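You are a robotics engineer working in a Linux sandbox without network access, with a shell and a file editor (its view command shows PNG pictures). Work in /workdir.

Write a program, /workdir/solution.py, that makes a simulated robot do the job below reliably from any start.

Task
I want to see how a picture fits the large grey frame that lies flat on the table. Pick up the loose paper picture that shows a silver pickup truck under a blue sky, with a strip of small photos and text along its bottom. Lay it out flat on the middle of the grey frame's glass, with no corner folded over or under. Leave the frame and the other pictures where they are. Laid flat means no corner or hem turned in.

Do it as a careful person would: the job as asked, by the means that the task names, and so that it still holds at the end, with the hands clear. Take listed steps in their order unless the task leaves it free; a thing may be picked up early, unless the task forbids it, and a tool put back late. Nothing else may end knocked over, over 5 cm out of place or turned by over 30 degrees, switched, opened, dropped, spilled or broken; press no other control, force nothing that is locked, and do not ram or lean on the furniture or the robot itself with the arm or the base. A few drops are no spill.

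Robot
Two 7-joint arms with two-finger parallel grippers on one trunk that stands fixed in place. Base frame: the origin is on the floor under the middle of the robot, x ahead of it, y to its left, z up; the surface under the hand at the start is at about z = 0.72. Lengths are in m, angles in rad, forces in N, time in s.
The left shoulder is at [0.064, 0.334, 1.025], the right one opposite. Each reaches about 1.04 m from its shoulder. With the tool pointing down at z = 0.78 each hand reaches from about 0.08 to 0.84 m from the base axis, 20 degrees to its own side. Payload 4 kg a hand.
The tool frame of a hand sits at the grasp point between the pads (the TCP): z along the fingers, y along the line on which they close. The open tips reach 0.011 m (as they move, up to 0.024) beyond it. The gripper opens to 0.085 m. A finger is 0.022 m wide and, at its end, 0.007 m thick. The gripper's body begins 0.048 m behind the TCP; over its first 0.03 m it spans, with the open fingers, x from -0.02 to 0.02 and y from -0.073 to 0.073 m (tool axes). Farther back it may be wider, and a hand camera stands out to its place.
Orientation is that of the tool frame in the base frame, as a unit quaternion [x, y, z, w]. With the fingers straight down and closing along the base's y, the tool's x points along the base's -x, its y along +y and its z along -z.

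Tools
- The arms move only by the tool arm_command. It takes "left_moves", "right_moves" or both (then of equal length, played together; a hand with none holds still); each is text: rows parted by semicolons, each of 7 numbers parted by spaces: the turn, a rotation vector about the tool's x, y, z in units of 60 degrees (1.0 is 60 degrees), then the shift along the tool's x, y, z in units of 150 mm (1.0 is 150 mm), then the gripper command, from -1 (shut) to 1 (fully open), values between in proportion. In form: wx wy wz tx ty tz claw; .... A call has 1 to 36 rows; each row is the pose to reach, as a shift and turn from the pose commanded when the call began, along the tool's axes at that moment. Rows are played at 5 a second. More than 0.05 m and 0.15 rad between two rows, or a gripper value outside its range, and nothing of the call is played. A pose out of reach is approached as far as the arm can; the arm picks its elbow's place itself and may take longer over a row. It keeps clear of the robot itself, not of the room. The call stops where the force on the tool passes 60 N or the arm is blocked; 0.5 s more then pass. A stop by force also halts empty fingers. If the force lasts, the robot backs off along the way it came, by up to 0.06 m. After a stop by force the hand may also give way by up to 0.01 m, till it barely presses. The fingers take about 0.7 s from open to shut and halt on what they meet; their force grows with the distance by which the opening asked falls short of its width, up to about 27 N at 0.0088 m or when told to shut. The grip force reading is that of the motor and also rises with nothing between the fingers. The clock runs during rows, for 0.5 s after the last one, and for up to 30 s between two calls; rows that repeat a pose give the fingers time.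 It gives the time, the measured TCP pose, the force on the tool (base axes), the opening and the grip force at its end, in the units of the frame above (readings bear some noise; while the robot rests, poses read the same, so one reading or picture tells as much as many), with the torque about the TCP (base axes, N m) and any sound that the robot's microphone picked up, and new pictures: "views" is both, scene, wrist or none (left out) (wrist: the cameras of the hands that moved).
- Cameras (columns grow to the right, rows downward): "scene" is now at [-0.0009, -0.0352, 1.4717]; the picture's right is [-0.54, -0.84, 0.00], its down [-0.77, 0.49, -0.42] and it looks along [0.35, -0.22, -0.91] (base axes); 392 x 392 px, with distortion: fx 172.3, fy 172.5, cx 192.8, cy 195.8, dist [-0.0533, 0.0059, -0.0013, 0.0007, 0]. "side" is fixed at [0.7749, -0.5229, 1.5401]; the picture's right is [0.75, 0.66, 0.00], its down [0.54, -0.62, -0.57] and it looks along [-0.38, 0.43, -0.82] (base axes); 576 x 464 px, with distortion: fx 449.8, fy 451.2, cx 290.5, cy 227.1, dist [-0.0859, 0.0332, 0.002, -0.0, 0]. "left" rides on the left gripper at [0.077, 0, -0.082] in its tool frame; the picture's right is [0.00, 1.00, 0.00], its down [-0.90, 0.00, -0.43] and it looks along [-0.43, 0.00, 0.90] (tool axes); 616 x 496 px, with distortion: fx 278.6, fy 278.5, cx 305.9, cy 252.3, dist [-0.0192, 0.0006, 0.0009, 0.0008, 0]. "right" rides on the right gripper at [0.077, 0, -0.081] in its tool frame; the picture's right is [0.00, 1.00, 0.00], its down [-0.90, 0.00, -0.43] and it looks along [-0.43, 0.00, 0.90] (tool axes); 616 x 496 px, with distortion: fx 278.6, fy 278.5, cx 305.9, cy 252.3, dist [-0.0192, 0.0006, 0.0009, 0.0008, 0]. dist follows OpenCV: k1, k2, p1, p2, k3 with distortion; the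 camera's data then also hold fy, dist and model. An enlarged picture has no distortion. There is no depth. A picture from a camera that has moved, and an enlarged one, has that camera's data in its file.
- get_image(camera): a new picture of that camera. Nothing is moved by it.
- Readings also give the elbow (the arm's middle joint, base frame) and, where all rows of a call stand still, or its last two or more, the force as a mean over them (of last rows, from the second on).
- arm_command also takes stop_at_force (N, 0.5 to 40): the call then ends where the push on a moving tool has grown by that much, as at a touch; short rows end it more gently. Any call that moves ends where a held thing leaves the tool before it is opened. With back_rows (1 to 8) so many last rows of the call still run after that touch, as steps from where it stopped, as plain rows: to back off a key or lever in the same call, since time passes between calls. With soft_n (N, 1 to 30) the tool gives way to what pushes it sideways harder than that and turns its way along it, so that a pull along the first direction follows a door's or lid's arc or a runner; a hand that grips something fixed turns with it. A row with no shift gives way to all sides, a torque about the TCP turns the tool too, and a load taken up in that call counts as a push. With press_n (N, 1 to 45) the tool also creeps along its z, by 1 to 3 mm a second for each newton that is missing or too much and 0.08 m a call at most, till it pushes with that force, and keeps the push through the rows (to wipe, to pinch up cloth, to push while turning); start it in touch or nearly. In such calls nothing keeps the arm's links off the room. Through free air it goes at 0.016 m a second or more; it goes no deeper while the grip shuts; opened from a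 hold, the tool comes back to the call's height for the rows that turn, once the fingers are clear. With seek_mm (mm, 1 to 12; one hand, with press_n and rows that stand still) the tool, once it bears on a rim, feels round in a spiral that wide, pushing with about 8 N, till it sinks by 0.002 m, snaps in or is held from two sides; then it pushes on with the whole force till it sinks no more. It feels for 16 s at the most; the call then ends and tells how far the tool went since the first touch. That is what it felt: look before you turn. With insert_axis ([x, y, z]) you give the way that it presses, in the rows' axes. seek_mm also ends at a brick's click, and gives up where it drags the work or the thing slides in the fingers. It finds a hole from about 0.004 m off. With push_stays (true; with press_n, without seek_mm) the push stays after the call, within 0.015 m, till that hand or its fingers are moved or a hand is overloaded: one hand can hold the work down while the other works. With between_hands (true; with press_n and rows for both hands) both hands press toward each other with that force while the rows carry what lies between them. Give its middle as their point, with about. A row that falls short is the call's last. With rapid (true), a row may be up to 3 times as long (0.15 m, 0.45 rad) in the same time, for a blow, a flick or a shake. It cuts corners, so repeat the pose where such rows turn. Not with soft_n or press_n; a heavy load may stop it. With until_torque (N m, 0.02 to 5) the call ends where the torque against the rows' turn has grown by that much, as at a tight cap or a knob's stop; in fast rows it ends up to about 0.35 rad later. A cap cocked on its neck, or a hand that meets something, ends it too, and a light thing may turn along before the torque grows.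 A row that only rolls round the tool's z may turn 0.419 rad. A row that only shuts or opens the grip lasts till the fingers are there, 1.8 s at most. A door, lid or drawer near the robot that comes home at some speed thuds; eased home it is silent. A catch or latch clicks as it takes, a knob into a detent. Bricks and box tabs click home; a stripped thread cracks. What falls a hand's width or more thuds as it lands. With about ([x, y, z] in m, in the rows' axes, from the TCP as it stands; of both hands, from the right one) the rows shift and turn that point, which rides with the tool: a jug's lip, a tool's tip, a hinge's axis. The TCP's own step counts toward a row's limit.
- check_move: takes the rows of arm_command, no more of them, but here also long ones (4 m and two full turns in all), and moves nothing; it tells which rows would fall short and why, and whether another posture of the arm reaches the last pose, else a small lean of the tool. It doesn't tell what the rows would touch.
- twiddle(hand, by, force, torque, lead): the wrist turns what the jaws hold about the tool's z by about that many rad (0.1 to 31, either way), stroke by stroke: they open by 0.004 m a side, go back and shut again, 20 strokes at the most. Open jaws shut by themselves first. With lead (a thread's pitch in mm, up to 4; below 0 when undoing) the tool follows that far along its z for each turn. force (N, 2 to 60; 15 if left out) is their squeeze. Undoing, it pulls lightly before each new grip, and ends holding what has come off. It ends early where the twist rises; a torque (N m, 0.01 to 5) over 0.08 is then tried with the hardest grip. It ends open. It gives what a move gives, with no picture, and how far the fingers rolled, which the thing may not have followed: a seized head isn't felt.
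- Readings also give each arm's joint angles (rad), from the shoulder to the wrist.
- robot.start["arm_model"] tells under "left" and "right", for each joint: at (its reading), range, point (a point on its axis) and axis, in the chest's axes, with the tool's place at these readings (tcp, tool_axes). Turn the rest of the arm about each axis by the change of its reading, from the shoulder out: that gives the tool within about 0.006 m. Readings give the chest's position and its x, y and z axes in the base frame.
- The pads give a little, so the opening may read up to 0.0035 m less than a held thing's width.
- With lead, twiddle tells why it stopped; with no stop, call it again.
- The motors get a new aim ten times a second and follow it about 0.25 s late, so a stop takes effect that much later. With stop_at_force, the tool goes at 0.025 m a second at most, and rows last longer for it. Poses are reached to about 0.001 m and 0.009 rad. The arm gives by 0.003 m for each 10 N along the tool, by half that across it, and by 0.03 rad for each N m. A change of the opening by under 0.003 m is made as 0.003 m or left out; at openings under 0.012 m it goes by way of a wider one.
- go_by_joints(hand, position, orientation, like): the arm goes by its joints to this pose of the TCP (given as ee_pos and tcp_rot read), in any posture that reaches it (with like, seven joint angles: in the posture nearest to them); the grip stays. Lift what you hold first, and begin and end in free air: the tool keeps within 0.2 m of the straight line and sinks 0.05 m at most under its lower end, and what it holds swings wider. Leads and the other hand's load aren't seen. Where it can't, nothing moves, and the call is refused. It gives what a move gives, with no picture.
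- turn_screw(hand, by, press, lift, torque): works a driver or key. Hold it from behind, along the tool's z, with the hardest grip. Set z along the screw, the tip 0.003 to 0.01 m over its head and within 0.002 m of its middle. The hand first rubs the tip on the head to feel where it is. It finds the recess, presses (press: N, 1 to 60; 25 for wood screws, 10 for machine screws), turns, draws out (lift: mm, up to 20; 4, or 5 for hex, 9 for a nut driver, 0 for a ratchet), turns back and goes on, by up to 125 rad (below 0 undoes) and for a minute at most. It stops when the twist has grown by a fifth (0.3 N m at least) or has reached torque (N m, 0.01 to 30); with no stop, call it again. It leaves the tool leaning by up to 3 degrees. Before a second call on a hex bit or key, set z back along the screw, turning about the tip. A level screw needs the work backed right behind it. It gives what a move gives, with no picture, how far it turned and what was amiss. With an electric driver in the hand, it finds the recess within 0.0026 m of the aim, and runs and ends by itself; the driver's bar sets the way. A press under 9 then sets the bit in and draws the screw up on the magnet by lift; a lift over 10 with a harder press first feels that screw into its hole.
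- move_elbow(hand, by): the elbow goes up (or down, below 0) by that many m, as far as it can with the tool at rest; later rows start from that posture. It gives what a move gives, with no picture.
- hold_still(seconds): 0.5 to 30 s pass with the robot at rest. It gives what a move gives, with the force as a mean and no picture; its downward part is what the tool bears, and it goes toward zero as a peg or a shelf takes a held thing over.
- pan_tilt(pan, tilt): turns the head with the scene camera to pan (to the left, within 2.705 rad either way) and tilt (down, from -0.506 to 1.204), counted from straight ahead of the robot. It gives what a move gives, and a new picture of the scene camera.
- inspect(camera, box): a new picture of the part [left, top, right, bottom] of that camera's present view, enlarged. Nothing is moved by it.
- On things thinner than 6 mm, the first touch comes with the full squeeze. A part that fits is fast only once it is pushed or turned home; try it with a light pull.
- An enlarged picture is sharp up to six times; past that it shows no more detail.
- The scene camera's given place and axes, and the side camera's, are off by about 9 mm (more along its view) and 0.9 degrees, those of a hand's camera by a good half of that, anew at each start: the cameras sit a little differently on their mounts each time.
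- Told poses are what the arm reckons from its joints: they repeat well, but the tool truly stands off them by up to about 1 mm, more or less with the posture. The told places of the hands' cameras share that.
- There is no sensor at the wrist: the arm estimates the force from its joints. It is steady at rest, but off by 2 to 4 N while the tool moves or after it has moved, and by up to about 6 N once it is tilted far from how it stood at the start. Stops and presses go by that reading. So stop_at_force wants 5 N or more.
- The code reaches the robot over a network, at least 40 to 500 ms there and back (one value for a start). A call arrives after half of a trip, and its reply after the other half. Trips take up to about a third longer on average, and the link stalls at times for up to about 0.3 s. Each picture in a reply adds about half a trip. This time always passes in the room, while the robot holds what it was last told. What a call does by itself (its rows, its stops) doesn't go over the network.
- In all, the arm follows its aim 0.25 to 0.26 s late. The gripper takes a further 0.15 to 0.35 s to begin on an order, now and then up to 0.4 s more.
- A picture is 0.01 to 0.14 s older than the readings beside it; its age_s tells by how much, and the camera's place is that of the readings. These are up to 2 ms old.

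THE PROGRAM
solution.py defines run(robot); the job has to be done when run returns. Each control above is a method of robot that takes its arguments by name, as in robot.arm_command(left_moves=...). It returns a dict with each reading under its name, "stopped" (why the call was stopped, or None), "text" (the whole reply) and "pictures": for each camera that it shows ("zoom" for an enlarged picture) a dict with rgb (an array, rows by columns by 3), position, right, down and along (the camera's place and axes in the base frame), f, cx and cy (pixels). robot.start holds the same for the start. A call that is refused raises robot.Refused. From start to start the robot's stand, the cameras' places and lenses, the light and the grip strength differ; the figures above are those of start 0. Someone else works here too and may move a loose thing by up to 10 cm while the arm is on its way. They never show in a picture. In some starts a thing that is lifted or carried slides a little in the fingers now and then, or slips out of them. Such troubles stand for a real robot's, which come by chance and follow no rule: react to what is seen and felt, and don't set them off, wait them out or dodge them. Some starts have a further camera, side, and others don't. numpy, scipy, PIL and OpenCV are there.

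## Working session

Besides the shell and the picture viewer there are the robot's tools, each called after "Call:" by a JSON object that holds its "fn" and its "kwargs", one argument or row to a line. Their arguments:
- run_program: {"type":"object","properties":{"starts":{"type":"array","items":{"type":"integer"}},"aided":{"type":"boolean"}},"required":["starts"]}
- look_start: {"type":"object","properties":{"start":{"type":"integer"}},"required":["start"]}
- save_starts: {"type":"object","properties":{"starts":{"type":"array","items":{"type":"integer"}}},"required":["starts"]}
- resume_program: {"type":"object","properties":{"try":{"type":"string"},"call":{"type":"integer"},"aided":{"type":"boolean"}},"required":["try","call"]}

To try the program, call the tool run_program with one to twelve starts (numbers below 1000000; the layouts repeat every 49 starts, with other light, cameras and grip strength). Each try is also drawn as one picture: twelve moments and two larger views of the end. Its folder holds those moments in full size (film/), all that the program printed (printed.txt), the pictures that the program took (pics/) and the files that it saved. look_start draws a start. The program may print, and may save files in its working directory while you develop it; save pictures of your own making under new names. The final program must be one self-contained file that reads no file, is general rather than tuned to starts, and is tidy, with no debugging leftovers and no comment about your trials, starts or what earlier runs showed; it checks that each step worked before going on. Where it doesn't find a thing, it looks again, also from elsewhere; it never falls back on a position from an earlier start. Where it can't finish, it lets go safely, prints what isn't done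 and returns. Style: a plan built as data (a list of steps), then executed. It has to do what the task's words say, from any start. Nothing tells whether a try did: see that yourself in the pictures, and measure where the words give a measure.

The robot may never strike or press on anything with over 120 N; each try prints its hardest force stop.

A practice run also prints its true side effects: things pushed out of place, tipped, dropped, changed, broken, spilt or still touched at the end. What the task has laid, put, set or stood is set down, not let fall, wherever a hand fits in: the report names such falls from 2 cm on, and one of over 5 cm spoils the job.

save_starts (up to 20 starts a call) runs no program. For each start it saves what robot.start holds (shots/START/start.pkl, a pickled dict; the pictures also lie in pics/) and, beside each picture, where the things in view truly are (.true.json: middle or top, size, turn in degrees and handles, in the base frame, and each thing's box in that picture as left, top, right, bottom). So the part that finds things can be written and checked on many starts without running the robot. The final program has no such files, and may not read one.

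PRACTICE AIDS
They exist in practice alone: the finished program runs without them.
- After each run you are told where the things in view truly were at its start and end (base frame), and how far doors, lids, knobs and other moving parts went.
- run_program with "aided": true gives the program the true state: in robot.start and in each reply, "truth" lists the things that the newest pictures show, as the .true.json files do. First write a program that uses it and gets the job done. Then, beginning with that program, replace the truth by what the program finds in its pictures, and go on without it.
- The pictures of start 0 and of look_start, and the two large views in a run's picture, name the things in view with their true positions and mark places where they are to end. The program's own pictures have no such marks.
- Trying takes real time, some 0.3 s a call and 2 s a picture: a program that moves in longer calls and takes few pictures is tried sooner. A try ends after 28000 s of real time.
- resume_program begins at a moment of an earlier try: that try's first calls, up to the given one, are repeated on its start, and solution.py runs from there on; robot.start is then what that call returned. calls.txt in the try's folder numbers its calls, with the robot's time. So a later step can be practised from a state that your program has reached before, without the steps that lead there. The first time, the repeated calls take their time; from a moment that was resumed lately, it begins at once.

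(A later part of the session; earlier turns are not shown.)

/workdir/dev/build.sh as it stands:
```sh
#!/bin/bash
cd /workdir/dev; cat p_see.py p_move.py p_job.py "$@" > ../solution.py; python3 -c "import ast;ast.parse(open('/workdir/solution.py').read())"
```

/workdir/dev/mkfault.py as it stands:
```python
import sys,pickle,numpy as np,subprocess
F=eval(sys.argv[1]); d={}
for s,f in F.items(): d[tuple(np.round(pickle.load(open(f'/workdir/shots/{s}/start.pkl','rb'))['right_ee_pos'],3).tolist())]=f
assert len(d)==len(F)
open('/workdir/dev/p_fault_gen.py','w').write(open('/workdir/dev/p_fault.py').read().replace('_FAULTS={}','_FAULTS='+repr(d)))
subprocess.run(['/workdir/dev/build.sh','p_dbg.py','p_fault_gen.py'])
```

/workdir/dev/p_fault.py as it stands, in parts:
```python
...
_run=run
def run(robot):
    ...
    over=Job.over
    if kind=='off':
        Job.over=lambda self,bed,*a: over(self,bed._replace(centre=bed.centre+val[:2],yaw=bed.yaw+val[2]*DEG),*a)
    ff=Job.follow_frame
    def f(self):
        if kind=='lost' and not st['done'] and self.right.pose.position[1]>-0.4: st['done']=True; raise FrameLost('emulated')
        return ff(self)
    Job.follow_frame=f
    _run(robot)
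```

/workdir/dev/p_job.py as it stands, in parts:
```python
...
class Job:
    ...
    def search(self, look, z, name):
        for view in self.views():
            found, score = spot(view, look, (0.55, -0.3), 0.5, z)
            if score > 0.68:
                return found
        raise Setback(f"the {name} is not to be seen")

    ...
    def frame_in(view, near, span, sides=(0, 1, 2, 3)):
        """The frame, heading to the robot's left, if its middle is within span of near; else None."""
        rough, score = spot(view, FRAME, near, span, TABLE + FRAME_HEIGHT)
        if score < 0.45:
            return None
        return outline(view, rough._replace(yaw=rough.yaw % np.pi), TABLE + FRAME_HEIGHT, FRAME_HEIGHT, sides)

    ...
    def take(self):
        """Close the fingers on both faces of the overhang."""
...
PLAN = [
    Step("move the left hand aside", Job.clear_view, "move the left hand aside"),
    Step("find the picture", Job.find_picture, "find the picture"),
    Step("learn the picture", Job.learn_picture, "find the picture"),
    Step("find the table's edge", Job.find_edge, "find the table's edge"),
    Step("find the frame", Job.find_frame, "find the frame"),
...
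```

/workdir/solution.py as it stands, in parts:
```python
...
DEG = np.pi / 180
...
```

```bash
cd /workdir/dev; sed -i 's/if score > 0.68:/if score > 0.62:/; s/if score < 0.45:/if score < 0.35:/' p_job.py
python3 - <<'E'
s=open('p_fault.py').read()
s=s.replace("    _run(robot)\n","""    G=globals()
    i=[p.name for p in PLAN].index('take it by its faces'); take=PLAN[i].action
    def tk(self):
        if kind=='shallow' and not st['done']:
            G['GRIP_DEPTH']=0.029-val
            try: take(self)
            finally: G['GRIP_DEPTH']=0.029
            self.reach-=val; st['done']=True
        elif kind=='pivot' and not st['done']:
            sw=G['sideways']; G['sideways']=lambda y,t: sw(y+val*DEG,t)
            try: take(self)
            finally: G['sideways']=sw
            st['done']=True
        else: take(self)
    PLAN[i]=PLAN[i]._replace(action=tk)
    if kind=='noscene':
        vs=Job.views
        def views(self):
            g=vs(self); next(g); yield from g
        Job.views=views
    if kind=='giveup':
        G['MAX_SETBACKS']=0; kind='lost'
    _run(robot)
""")
open('p_fault.py','w').write(s)
E
python3 mkfault.py "{0:('shallow',0.016),1:('pivot',10),2:('lay',0.3),3:('lay',0.8),4:('lift',0.2),5:('lift',0.5),6:('noscene',0),7:('giveup',0),8:('pivot',-12),9:('none',0)}"; tail -30 ../solution.py
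```

```text
    if kind=='off':
        Job.over=lambda self,bed,*a: over(self,bed._replace(centre=bed.centre+val[:2],yaw=bed.yaw+val[2]*DEG),*a)
    ff=Job.follow_frame
    def f(self):
        if kind=='lost' and not st['done'] and self.right.pose.position[1]>-0.4: st['done']=True; raise FrameLost('emulated')
        return ff(self)
    Job.follow_frame=f
    G=globals()
    i=[p.name for p in PLAN].index('take it by its faces'); take=PLAN[i].action
    def tk(self):
        if kind=='shallow' and not st['done']:
            G['GRIP_DEPTH']=0.029-val
            try: take(self)
            finally: G['GRIP_DEPTH']=0.029
            self.reach-=val; st['done']=True
        elif kind=='pivot' and not st['done']:
            sw=G['sideways']; G['sideways']=lambda y,t: sw(y+val*DEG,t)
            try: take(self)
            finally: G['sideways']=sw
            st['done']=True
        else: take(self)
    PLAN[i]=PLAN[i]._replace(action=tk)
    if kind=='noscene':
        vs=Job.views
        def views(self):
            g=vs(self); next(g); yield from g
        Job.views=views
    if kind=='giveup':
        G['MAX_SETBACKS']=0; kind='lost'
    _run(robot)
```

Call:
{"fn": "run_program", "kwargs": {
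  "starts": [0,1,2,3,4,5,6,7,8,9]
}}

```text
start 0: the program ran to its end; ended at 127 s after 46 calls; force stops 0; side effects: none; picture: runs/015_start0/film.png
truly, at the start (base frame, m): silver pickup picture middle [0.38, -0.45, 0.72], its own corners [[0.272, -0.569, 0.72], [0.466, -0.586, 0.72], [0.488, -0.332, 0.72], [0.294, -0.315, 0.72]], 100% lying open; grey frame recess top [0.655, -0.1, 0.728], turned 93.0 degrees; rag middle [0.645, -0.56, 0.722], its own corners [[0.554, -0.457, 0.721], [0.535, -0.487, 0.723], [0.751, -0.496, 0.724], [0.762, -0.49, 0.721]], 50% lying open; large picture frame middle [0.655, -0.1, 0.727], turned 93.0 degrees; grey frame glass middle [0.655, -0.1, 0.727], turned 93.0 degrees; spotted backing board middle [0.655, -0.1, 0.724], turned 93.0 degrees; picture frame middle [0.887, -0.374, 0.834], turned -99.0 degrees; white frame pane middle [0.891, -0.375, 0.831], turned -99.0 degrees; two pickups picture middle [0.892, -0.375, 0.831], its own corners [[0.862, -0.286, 0.73], [0.837, -0.451, 0.73], [0.922, -0.464, 0.932], [0.947, -0.299, 0.932]], 41% lying open
truly, at the end (base frame, m): silver pickup picture middle [0.653, -0.101, 0.728], its own corners [[0.563, -0.234, 0.731], [0.758, -0.223, 0.728], [0.743, 0.031, 0.728], [0.549, 0.02, 0.732]], 100% lying open; grey frame recess top [0.655, -0.1, 0.728], turned 93.0 degrees; purple brochure page middle [0.685, 0.212, 0.72], its own corners [[0.536, 0.118, 0.72], [0.826, 0.106, 0.72], [0.834, 0.305, 0.72], [0.545, 0.318, 0.721]], 100% lying open; black pickup picture middle [0.696, 0.207, 0.721], its own corners [[0.548, 0.102, 0.72], [0.845, 0.102, 0.72], [0.845, 0.312, 0.72], [0.548, 0.312, 0.721]], 100% lying open; large picture frame middle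 [0.655, -0.1, 0.727], turned 93.0 degrees; grey frame glass middle [0.655, -0.1, 0.727], turned 93.0 degrees; spotted backing board middle [0.655, -0.1, 0.724], turned 93.0 degrees; rag middle [0.645, -0.56, 0.722], its own corners [[0.554, -0.457, 0.721], [0.535, -0.487, 0.723], [0.751, -0.496, 0.724], [0.762, -0.49, 0.721]], 50% lying open; picture frame middle [0.887, -0.374, 0.834], turned -99.0 degrees; white frame pane middle [0.891, -0.375, 0.831], turned -99.0 degrees; two pickups picture middle [0.892, -0.375, 0.831], its own corners [[0.862, -0.286, 0.73], [0.837, -0.451, 0.73], [0.922, -0.464, 0.932], [0.947, -0.299, 0.932]], 41% lying open
truly, parts that move: white frame strut turns from 0 (shut) to 38 (open) degrees: 38.4 at the start, 38.4 to 38.4 on the way, 38.4 at the end
FAULT shallow 0.016
Done: the picture lies flat on the middle of the glass.

start 1: the program ran to its end; ended at 116 s after 55 calls; force stops 0; side effects: none; picture: runs/015_start1/film.png
truly, at the start (base frame, m): silver pickup picture middle [0.43, -0.5, 0.72], its own corners [[0.322, -0.619, 0.72], [0.516, -0.636, 0.72], [0.538, -0.381, 0.72], [0.344, -0.364, 0.72]], 100% lying open; grey frame recess top [0.705, -0.15, 0.728], turned 93.0 degrees; rag middle [0.695, -0.61, 0.722], its own corners [[0.604, -0.507, 0.721], [0.585, -0.536, 0.723], [0.801, -0.545, 0.724], [0.812, -0.54, 0.721]], 50% lying open; picture frame middle [0.937, -0.424, 0.834], turned -98.0 degrees; white frame pane middle [0.941, -0.425, 0.831], turned -98.0 degrees; two pickups picture middle [0.942, -0.425, 0.831], its own corners [[0.912, -0.336, 0.73], [0.887, -0.501, 0.73], [0.972, -0.514, 0.932], [0.997, -0.349, 0.932]], 41% lying open; large picture frame middle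 [0.705, -0.15, 0.727], turned 93.0 degrees; grey frame glass middle [0.705, -0.15, 0.727], turned 93.0 degrees; spotted backing board middle [0.705, -0.15, 0.724], turned 93.0 degrees
truly, at the end (base frame, m): silver pickup picture middle [0.704, -0.15, 0.729], its own corners [[0.611, -0.281, 0.732], [0.806, -0.274, 0.728], [0.797, -0.019, 0.731], [0.602, -0.026, 0.731]], 100% lying open; grey frame recess top [0.705, -0.15, 0.728], turned 93.0 degrees; purple brochure page middle [0.735, 0.162, 0.72], its own corners [[0.586, 0.068, 0.72], [0.875, 0.056, 0.72], [0.884, 0.256, 0.72], [0.595, 0.268, 0.721]], 100% lying open; black pickup picture middle [0.746, 0.157, 0.721], its own corners [[0.598, 0.052, 0.72], [0.894, 0.052, 0.72], [0.894, 0.262, 0.72], [0.597, 0.262, 0.721]], 100% lying open; large picture frame middle [0.705, -0.15, 0.727], turned 93.0 degrees; grey frame glass middle [0.705, -0.15, 0.727], turned 93.0 degrees; spotted backing board middle [0.705, -0.15, 0.724], turned 93.0 degrees
truly, parts that move: white frame strut turns from 0 (shut) to 38 (open) degrees: 38.4 at the start, 38.4 to 38.4 on the way, 38.4 at the end
FAULT pivot 10
Done: the picture lies flat on the middle of the glass.

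start 2: the program ran to its end; ended at 200 s after 79 calls; force stops 0; side effects: none; picture: runs/015_start2/film.png
truly, at the start (base frame, m): silver pickup picture middle [0.38, -0.5, 0.72], its own corners [[0.272, -0.619, 0.72], [0.466, -0.636, 0.72], [0.488, -0.381, 0.72], [0.294, -0.364, 0.72]], 100% lying open; grey frame recess top [0.655, -0.15, 0.728], turned 93.0 degrees; rag middle [0.645, -0.61, 0.722], its own corners [[0.554, -0.507, 0.721], [0.535, -0.536, 0.723], [0.751, -0.545, 0.724], [0.762, -0.54, 0.721]], 50% lying open; large picture frame middle [0.655, -0.15, 0.727], turned 93.0 degrees; grey frame glass middle [0.655, -0.15, 0.727], turned 93.0 degrees; spotted backing board middle [0.655, -0.15, 0.724], turned 93.0 degrees; picture frame middle [0.887, -0.424, 0.834], turned -98.0 degrees; white frame pane middle [0.891, -0.425, 0.831], turned -98.0 degrees; two pickups picture middle [0.892, -0.425, 0.831], its own corners [[0.862, -0.336, 0.73], [0.837, -0.501, 0.73], [0.922, -0.514, 0.932], [0.947, -0.349, 0.932]], 41% lying open; purple brochure page middle [0.685, 0.162, 0.72], its own corners [[0.536, 0.068, 0.72], [0.825, 0.056, 0.72], [0.834, 0.256, 0.72], [0.545, 0.268, 0.721]], 100% lying open; black pickup picture middle [0.696, 0.157, 0.721], its own corners [[0.548, 0.052, 0.72], [0.844, 0.052, 0.72], [0.844, 0.262, 0.72], [0.547, 0.262, 0.721]], 100% lying open
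truly, at the end (base frame, m): silver pickup picture middle [0.653, -0.151, 0.728], its own corners [[0.561, -0.283, 0.732], [0.756, -0.275, 0.728], [0.746, -0.02, 0.728], [0.551, -0.028, 0.731]], 100% lying open; grey frame recess top [0.655, -0.15, 0.728], turned 93.0 degrees; purple brochure page middle [0.685, 0.162, 0.72], its own corners [[0.536, 0.068, 0.72], [0.825, 0.056, 0.72], [0.834, 0.256, 0.72], [0.545, 0.268, 0.721]], 100% lying open; black pickup picture middle [0.696, 0.157, 0.721], its own corners [[0.548, 0.052, 0.72], [0.844, 0.052, 0.72], [0.844, 0.262, 0.72], [0.547, 0.262, 0.721]], 100% lying open; large picture frame middle [0.655, -0.15, 0.727], turned 93.0 degrees; grey frame glass middle [0.655, -0.15, 0.727], turned 93.0 degrees; spotted backing board middle [0.655, -0.15, 0.724], turned 93.0 degrees; picture frame middle [0.887, -0.424, 0.834], turned -98.0 degrees; rag middle [0.645, -0.61, 0.722], its own corners [[0.554, -0.507, 0.721], [0.535, -0.536, 0.723], [0.751, -0.545, 0.724], [0.762, -0.54, 0.721]], 50% lying open; white frame pane middle [0.891, -0.425, 0.831], turned -98.0 degrees; two pickups picture middle [0.892, -0.425, 0.831], its own corners [[0.862, -0.336, 0.73], [0.837, -0.501, 0.73], [0.922, -0.514, 0.932], [0.947, -0.349, 0.932]], 41% lying open
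truly, parts that move: white frame strut turns from 0 (shut) to 38 (open) degrees: 38.4 at the start, 38.4 to 38.4 on the way, 38.4 at the end
FAULT lay 0.3
lay it on the glass: emulated slip
Done: the picture lies flat on the middle of the glass.

start 3: the program ran to its end; ended at 195 s after 80 calls; force stops 0; side effects: none; picture: runs/015_start3/film.png
truly, at the start (base frame, m): silver pickup picture middle [0.48, -0.45, 0.72], its own corners [[0.372, -0.569, 0.72], [0.566, -0.586, 0.72], [0.588, -0.332, 0.72], [0.394, -0.315, 0.72]], 100% lying open; grey frame recess top [0.755, -0.1, 0.728], turned 93.0 degrees; purple brochure page middle [0.785, 0.212, 0.72], its own corners [[0.636, 0.118, 0.72], [0.926, 0.106, 0.72], [0.934, 0.305, 0.72], [0.645, 0.318, 0.721]], 100% lying open; large picture frame middle [0.755, -0.1, 0.727], turned 93.0 degrees; grey frame glass middle [0.755, -0.1, 0.727], turned 93.0 degrees; black pickup picture middle [0.796, 0.207, 0.721], its own corners [[0.648, 0.102, 0.72], [0.945, 0.102, 0.72], [0.945, 0.312, 0.72], [0.648, 0.312, 0.721]], 100% lying open; spotted backing board middle [0.755, -0.1, 0.724], turned 93.0 degrees; rag middle [0.745, -0.56, 0.722], its own corners [[0.654, -0.457, 0.721], [0.635, -0.487, 0.723], [0.851, -0.496, 0.724], [0.862, -0.49, 0.721]], 50% lying open
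truly, at the end (base frame, m): silver pickup picture middle [0.753, -0.102, 0.728], its own corners [[0.663, -0.235, 0.731], [0.858, -0.224, 0.728], [0.843, 0.031, 0.728], [0.649, 0.02, 0.732]], 100% lying open; grey frame recess top [0.755, -0.1, 0.728], turned 93.0 degrees; purple brochure page middle [0.785, 0.212, 0.72], its own corners [[0.636, 0.118, 0.72], [0.926, 0.106, 0.72], [0.934, 0.305, 0.72], [0.645, 0.318, 0.721]], 100% lying open; black pickup picture middle [0.796, 0.207, 0.721], its own corners [[0.648, 0.102, 0.72], [0.945, 0.102, 0.72], [0.945, 0.312, 0.72], [0.648, 0.312, 0.721]], 100% lying open; large picture frame middle [0.755, -0.1, 0.727], turned 93.0 degrees; grey frame glass middle [0.755, -0.1, 0.727], turned 93.0 degrees; spotted backing board middle [0.755, -0.1, 0.724], turned 93.0 degrees; rag middle [0.745, -0.56, 0.722], its own corners [[0.654, -0.457, 0.721], [0.635, -0.487, 0.723], [0.851, -0.496, 0.724], [0.862, -0.49, 0.721]], 50% lying open
truly, parts that move: white frame strut turns from 0 (shut) to 38 (open) degrees: 38.4 at the start, 38.4 to 38.4 on the way, 38.4 at the end
FAULT lay 0.8
lay it on the glass: emulated slip
Done: the picture lies flat on the middle of the glass.

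start 4: the program ran to its end; ended at 186 s after 76 calls; force stops 0; side effects: none; picture: runs/015_start4/film.png
truly, at the start (base frame, m): silver pickup picture middle [0.43, -0.4, 0.72], its own corners [[0.322, -0.519, 0.72], [0.516, -0.536, 0.72], [0.538, -0.282, 0.72], [0.344, -0.265, 0.72]], 100% lying open; grey frame recess top [0.705, -0.05, 0.728], turned 93.0 degrees; large picture frame middle [0.705, -0.05, 0.727], turned 93.0 degrees; grey frame glass middle [0.705, -0.05, 0.727], turned 93.0 degrees; rag middle [0.695, -0.51, 0.722], its own corners [[0.604, -0.407, 0.721], [0.585, -0.437, 0.723], [0.801, -0.446, 0.724], [0.812, -0.44, 0.721]], 50% lying open; spotted backing board middle [0.705, -0.05, 0.724], turned 93.0 degrees; purple brochure page middle [0.735, 0.262, 0.72], its own corners [[0.586, 0.168, 0.72], [0.876, 0.156, 0.72], [0.884, 0.355, 0.72], [0.595, 0.368, 0.721]], 100% lying open; black pickup picture middle [0.746, 0.257, 0.721], its own corners [[0.598, 0.152, 0.72], [0.895, 0.152, 0.72], [0.895, 0.362, 0.72], [0.598, 0.362, 0.721]], 100% lying open
truly, at the end (base frame, m): silver pickup picture middle [0.703, -0.05, 0.728], its own corners [[0.614, -0.183, 0.731], [0.808, -0.171, 0.728], [0.793, 0.083, 0.728], [0.598, 0.072, 0.732]], 100% lying open; grey frame recess top [0.705, -0.05, 0.728], turned 93.0 degrees; purple brochure page middle [0.735, 0.262, 0.72], its own corners [[0.586, 0.168, 0.72], [0.876, 0.156, 0.72], [0.884, 0.355, 0.72], [0.595, 0.368, 0.721]], 100% lying open; black pickup picture middle [0.746, 0.257, 0.721], its own corners [[0.598, 0.152, 0.72], [0.895, 0.152, 0.72], [0.895, 0.362, 0.72], [0.598, 0.362, 0.721]], 100% lying open; rag middle [0.695, -0.51, 0.722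], its own corners [[0.604, -0.407, 0.721], [0.585, -0.437, 0.723], [0.801, -0.446, 0.724], [0.812, -0.44, 0.721]], 50% lying open; large picture frame middle [0.705, -0.05, 0.727], turned 93.0 degrees; grey frame glass middle [0.705, -0.05, 0.727], turned 93.0 degrees; spotted backing board middle [0.705, -0.05, 0.724], turned 93.0 degrees
truly, parts that move: white frame strut turns from 0 (shut) to 38 (open) degrees: 38.4 at the start, 38.4 to 38.4 on the way, 38.4 at the end
FAULT lift 0.2
lift it: emulated slip
Done: the picture lies flat on the middle of the glass.

start 5: the program ran to its end; ended at 185 s after 75 calls; force stops 0; side effects: none; picture: runs/015_start5/film.png
truly, at the start (base frame, m): silver pickup picture middle [0.43, -0.45, 0.72], its own corners [[0.322, -0.569, 0.72], [0.516, -0.586, 0.72], [0.538, -0.332, 0.72], [0.344, -0.315, 0.72]], 100% lying open; grey frame recess top [0.705, -0.1, 0.728], turned 93.0 degrees; rag middle [0.695, -0.56, 0.722], its own corners [[0.604, -0.457, 0.721], [0.585, -0.487, 0.723], [0.801, -0.496, 0.724], [0.812, -0.49, 0.721]], 50% lying open; large picture frame middle [0.705, -0.1, 0.727], turned 93.0 degrees; grey frame glass middle [0.705, -0.1, 0.727], turned 93.0 degrees; spotted backing board middle [0.705, -0.1, 0.724], turned 93.0 degrees; purple brochure page middle [0.735, 0.212, 0.72], its own corners [[0.586, 0.118, 0.72], [0.876, 0.106, 0.72], [0.884, 0.305, 0.72], [0.595, 0.318, 0.721]], 100% lying open; black pickup picture middle [0.746, 0.207, 0.721], its own corners [[0.598, 0.102, 0.72], [0.895, 0.102, 0.72], [0.895, 0.312, 0.72], [0.598, 0.312, 0.721]], 100% lying open
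truly, at the end (base frame, m): silver pickup picture middle [0.703, -0.101, 0.728], its own corners [[0.614, -0.234, 0.731], [0.808, -0.222, 0.728], [0.793, 0.032, 0.728], [0.599, 0.021, 0.732]], 100% lying open; grey frame recess top [0.705, -0.1, 0.728], turned 93.0 degrees; purple brochure page middle [0.735, 0.212, 0.72], its own corners [[0.586, 0.118, 0.72], [0.876, 0.106, 0.72], [0.884, 0.305, 0.72], [0.595, 0.318, 0.721]], 100% lying open; black pickup picture middle [0.746, 0.207, 0.721], its own corners [[0.598, 0.102, 0.72], [0.895, 0.102, 0.72], [0.895, 0.312, 0.72], [0.598, 0.312, 0.721]], 100% lying open; large picture frame middle [0.705, -0.1, 0.727], turned 93.0 degrees; grey frame glass middle [0.705, -0.1, 0.727], turned 93.0 degrees; spotted backing board middle [0.705, -0.1, 0.724], turned 93.0 degrees; rag middle [0.695, -0.56, 0.722], its own corners [[0.604, -0.457, 0.721], [0.585, -0.487, 0.723], [0.801, -0.496, 0.724], [0.812, -0.49, 0.721]], 50% lying open
truly, parts that move: white frame strut turns from 0 (shut) to 38 (open) degrees: 38.4 at the start, 38.4 to 38.4 on the way, 38.4 at the end
FAULT lift 0.5
lift it: emulated slip
Done: the picture lies flat on the middle of the glass.

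start 6: the program ran to its end; ended at 122 s after 52 calls; force stops 0; side effects: none; picture: runs/015_start6/film.png
truly, at the start (base frame, m): silver pickup picture middle [0.38, -0.45, 0.72], its own corners [[0.272, -0.569, 0.72], [0.466, -0.586, 0.72], [0.488, -0.331, 0.72], [0.294, -0.314, 0.72]], 100% lying open; grey frame recess top [0.655, -0.1, 0.728], turned 93.0 degrees; large picture frame middle [0.655, -0.1, 0.727], turned 93.0 degrees; grey frame glass middle [0.655, -0.1, 0.727], turned 93.0 degrees; spotted backing board middle [0.655, -0.1, 0.724], turned 93.0 degrees; rag middle [0.645, -0.56, 0.722], its own corners [[0.554, -0.457, 0.721], [0.535, -0.486, 0.723], [0.751, -0.495, 0.724], [0.762, -0.49, 0.721]], 50% lying open; purple brochure page middle [0.685, 0.212, 0.72], its own corners [[0.536, 0.118, 0.72], [0.825, 0.106, 0.72], [0.834, 0.306, 0.72], [0.545, 0.318, 0.721]], 100% lying open; black pickup picture middle [0.696, 0.207, 0.721], its own corners [[0.548, 0.102, 0.72], [0.844, 0.102, 0.72], [0.844, 0.312, 0.72], [0.547, 0.312, 0.721]], 100% lying open
truly, at the end (base frame, m): silver pickup picture middle [0.653, -0.1, 0.728], its own corners [[0.563, -0.232, 0.731], [0.757, -0.222, 0.728], [0.744, 0.033, 0.728], [0.549, 0.022, 0.731]], 100% lying open; grey frame recess top [0.655, -0.1, 0.728], turned 93.0 degrees; purple brochure page middle [0.685, 0.212, 0.72], its own corners [[0.536, 0.118, 0.72], [0.825, 0.106, 0.72], [0.834, 0.306, 0.72], [0.545, 0.318, 0.721]], 100% lying open; black pickup picture middle [0.696, 0.207, 0.721], its own corners [[0.548, 0.102, 0.72], [0.844, 0.102, 0.72], [0.844, 0.312, 0.72], [0.547, 0.312, 0.721]], 100% lying open; large picture frame middle [0.655, -0.1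, 0.727], turned 93.0 degrees; grey frame glass middle [0.655, -0.1, 0.727], turned 93.0 degrees; spotted backing board middle [0.655, -0.1, 0.724], turned 93.0 degrees; rag middle [0.645, -0.56, 0.722], its own corners [[0.554, -0.457, 0.721], [0.535, -0.486, 0.723], [0.751, -0.495, 0.724], [0.762, -0.49, 0.721]], 50% lying open; picture frame middle [0.887, -0.374, 0.834], turned -98.0 degrees; white frame pane middle [0.891, -0.375, 0.831], turned -98.0 degrees; two pickups picture middle [0.892, -0.375, 0.831], its own corners [[0.862, -0.286, 0.73], [0.837, -0.451, 0.73], [0.922, -0.464, 0.932], [0.947, -0.299, 0.932]], 41% lying open
truly, parts that move: white frame strut turns from 0 (shut) to 38 (open) degrees: 38.4 at the start, 38.4 to 38.4 on the way, 38.4 at the end
FAULT noscene 0
Done: the picture lies flat on the middle of the glass.

start 7: the program ran to its end; ended at 109 s after 44 calls; force stops 0; side effects: none; picture: runs/015_start7/film.png
truly, at the start (base frame, m): silver pickup picture middle [0.43, -0.5, 0.72], its own corners [[0.322, -0.619, 0.72], [0.516, -0.636, 0.72], [0.538, -0.381, 0.72], [0.344, -0.364, 0.72]], 100% lying open; grey frame recess top [0.705, -0.15, 0.728], turned 93.0 degrees; rag middle [0.695, -0.61, 0.722], its own corners [[0.604, -0.507, 0.721], [0.585, -0.536, 0.723], [0.801, -0.545, 0.724], [0.812, -0.54, 0.721]], 50% lying open; picture frame middle [0.937, -0.424, 0.834], turned -98.0 degrees; white frame pane middle [0.941, -0.425, 0.831], turned -98.0 degrees; two pickups picture middle [0.942, -0.425, 0.831], its own corners [[0.912, -0.336, 0.73], [0.887, -0.501, 0.73], [0.972, -0.514, 0.932], [0.997, -0.349, 0.932]], 41% lying open; large picture frame middle [0.705, -0.15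, 0.727], turned 93.0 degrees; grey frame glass middle [0.705, -0.15, 0.727], turned 93.0 degrees
truly, at the end (base frame, m): silver pickup picture middle [0.384, -0.62, 0.72], its own corners [[0.287, -0.748, 0.72], [0.482, -0.747, 0.72], [0.481, -0.492, 0.72], [0.286, -0.493, 0.72]], 100% lying open; grey frame recess top [0.705, -0.15, 0.728], turned 93.0 degrees; purple brochure page middle [0.735, 0.162, 0.72], its own corners [[0.586, 0.068, 0.72], [0.875, 0.056, 0.72], [0.884, 0.256, 0.72], [0.595, 0.268, 0.721]], 100% lying open; black pickup picture middle [0.746, 0.157, 0.721], its own corners [[0.598, 0.052, 0.72], [0.894, 0.052, 0.72], [0.894, 0.262, 0.72], [0.597, 0.262, 0.721]], 100% lying open; large picture frame middle [0.705, -0.15, 0.727], turned 93.0 degrees; grey frame glass middle [0.705, -0.15, 0.727], turned 93.0 degrees; spotted backing board middle [0.705, -0.15, 0.724], turned 93.0 degrees
truly, parts that move: white frame strut turns from 0 (shut) to 38 (open) degrees: 38.4 at the start, 38.4 to 38.4 on the way, 38.4 at the end
FAULT giveup 0
carry it to the frame: emulated
Not done: carry it to the frame, lay it on the glass, let go, centre it and check it, clear the hands

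start 8: the program ran to its end; ended at 130 s after 56 calls; force stops 0; side effects: none; picture: runs/015_start8/film.png
truly, at the start (base frame, m): silver pickup picture middle [0.38, -0.5, 0.72], its own corners [[0.272, -0.619, 0.72], [0.466, -0.636, 0.72], [0.488, -0.382, 0.72], [0.294, -0.365, 0.72]], 100% lying open; grey frame recess top [0.655, -0.15, 0.728], turned 93.0 degrees; rag middle [0.645, -0.61, 0.722], its own corners [[0.554, -0.507, 0.721], [0.535, -0.537, 0.723], [0.751, -0.546, 0.724], [0.762, -0.54, 0.721]], 50% lying open; large picture frame middle [0.655, -0.15, 0.727], turned 93.0 degrees; grey frame glass middle [0.655, -0.15, 0.727], turned 93.0 degrees; spotted backing board middle [0.655, -0.15, 0.724], turned 93.0 degrees
truly, at the end (base frame, m): silver pickup picture middle [0.656, -0.15, 0.728], its own corners [[0.565, -0.282, 0.728], [0.76, -0.273, 0.731], [0.747, -0.018, 0.731], [0.553, -0.028, 0.728]], 100% lying open; grey frame recess top [0.655, -0.15, 0.728], turned 93.0 degrees; purple brochure page middle [0.685, 0.162, 0.72], its own corners [[0.536, 0.068, 0.72], [0.826, 0.056, 0.72], [0.834, 0.255, 0.72], [0.545, 0.268, 0.721]], 100% lying open; black pickup picture middle [0.696, 0.157, 0.721], its own corners [[0.548, 0.052, 0.72], [0.845, 0.052, 0.72], [0.845, 0.262, 0.72], [0.548, 0.262, 0.721]], 100% lying open; large picture frame middle [0.655, -0.15, 0.727], turned 93.0 degrees; grey frame glass middle [0.655, -0.15, 0.727], turned 93.0 degrees; spotted backing board middle [0.655, -0.15, 0.724], turned 93.0 degrees; picture frame middle [0.887, -0.424, 0.834], turned -99.0 degrees; rag middle [0.645, -0.61, 0.722], its own corners [[0.554, -0.507, 0.721], [0.535, -0.537, 0.723], [0.751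, -0.546, 0.724], [0.762, -0.54, 0.721]], 50% lying open; white frame pane middle [0.891, -0.425, 0.831], turned -99.0 degrees; two pickups picture middle [0.892, -0.425, 0.831], its own corners [[0.862, -0.336, 0.73], [0.837, -0.501, 0.73], [0.922, -0.514, 0.932], [0.947, -0.349, 0.932]], 41% lying open
truly, parts that move: white frame strut turns from 0 (shut) to 38 (open) degrees: 38.4 at the start, 38.4 to 38.4 on the way, 38.4 at the end
FAULT pivot -12
Done: the picture lies flat on the middle of the glass.

start 9: the program ran to its end; ended at 112 s after 46 calls; force stops 0; side effects: none; picture: runs/015_start9/film.png
truly, at the start (base frame, m): silver pickup picture middle [0.48, -0.45, 0.72], its own corners [[0.372, -0.569, 0.72], [0.566, -0.586, 0.72], [0.588, -0.332, 0.72], [0.394, -0.315, 0.72]], 100% lying open; grey frame recess top [0.755, -0.1, 0.728], turned 93.0 degrees; rag middle [0.745, -0.56, 0.722], its own corners [[0.654, -0.457, 0.721], [0.635, -0.487, 0.723], [0.851, -0.496, 0.724], [0.862, -0.49, 0.721]], 50% lying open
truly, at the end (base frame, m): silver pickup picture middle [0.753, -0.101, 0.728], its own corners [[0.663, -0.233, 0.731], [0.857, -0.223, 0.728], [0.843, 0.032, 0.728], [0.649, 0.021, 0.732]], 100% lying open; grey frame recess top [0.755, -0.1, 0.728], turned 93.0 degrees; purple brochure page middle [0.785, 0.212, 0.72], its own corners [[0.636, 0.118, 0.72], [0.926, 0.106, 0.72], [0.934, 0.305, 0.72], [0.645, 0.318, 0.721]], 100% lying open; black pickup picture middle [0.796, 0.207, 0.721], its own corners [[0.648, 0.102, 0.72], [0.945, 0.102, 0.72], [0.945, 0.312, 0.72], [0.648, 0.312, 0.721]], 100% lying open; large picture frame middle [0.755, -0.1, 0.727], turned 93.0 degrees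; grey frame glass middle [0.755, -0.1, 0.727], turned 93.0 degrees; spotted backing board middle [0.755, -0.1, 0.724], turned 93.0 degrees; rag middle [0.745, -0.56, 0.722], its own corners [[0.654, -0.457, 0.721], [0.635, -0.487, 0.723], [0.851, -0.496, 0.724], [0.862, -0.49, 0.721]], 50% lying open
truly, parts that move: white frame strut turns from 0 (shut) to 38 (open) degrees: 38.4 at the start, 38.4 to 38.4 on the way, 38.4 at the end
FAULT none 0
Done: the picture lies flat on the middle of the glass.
```

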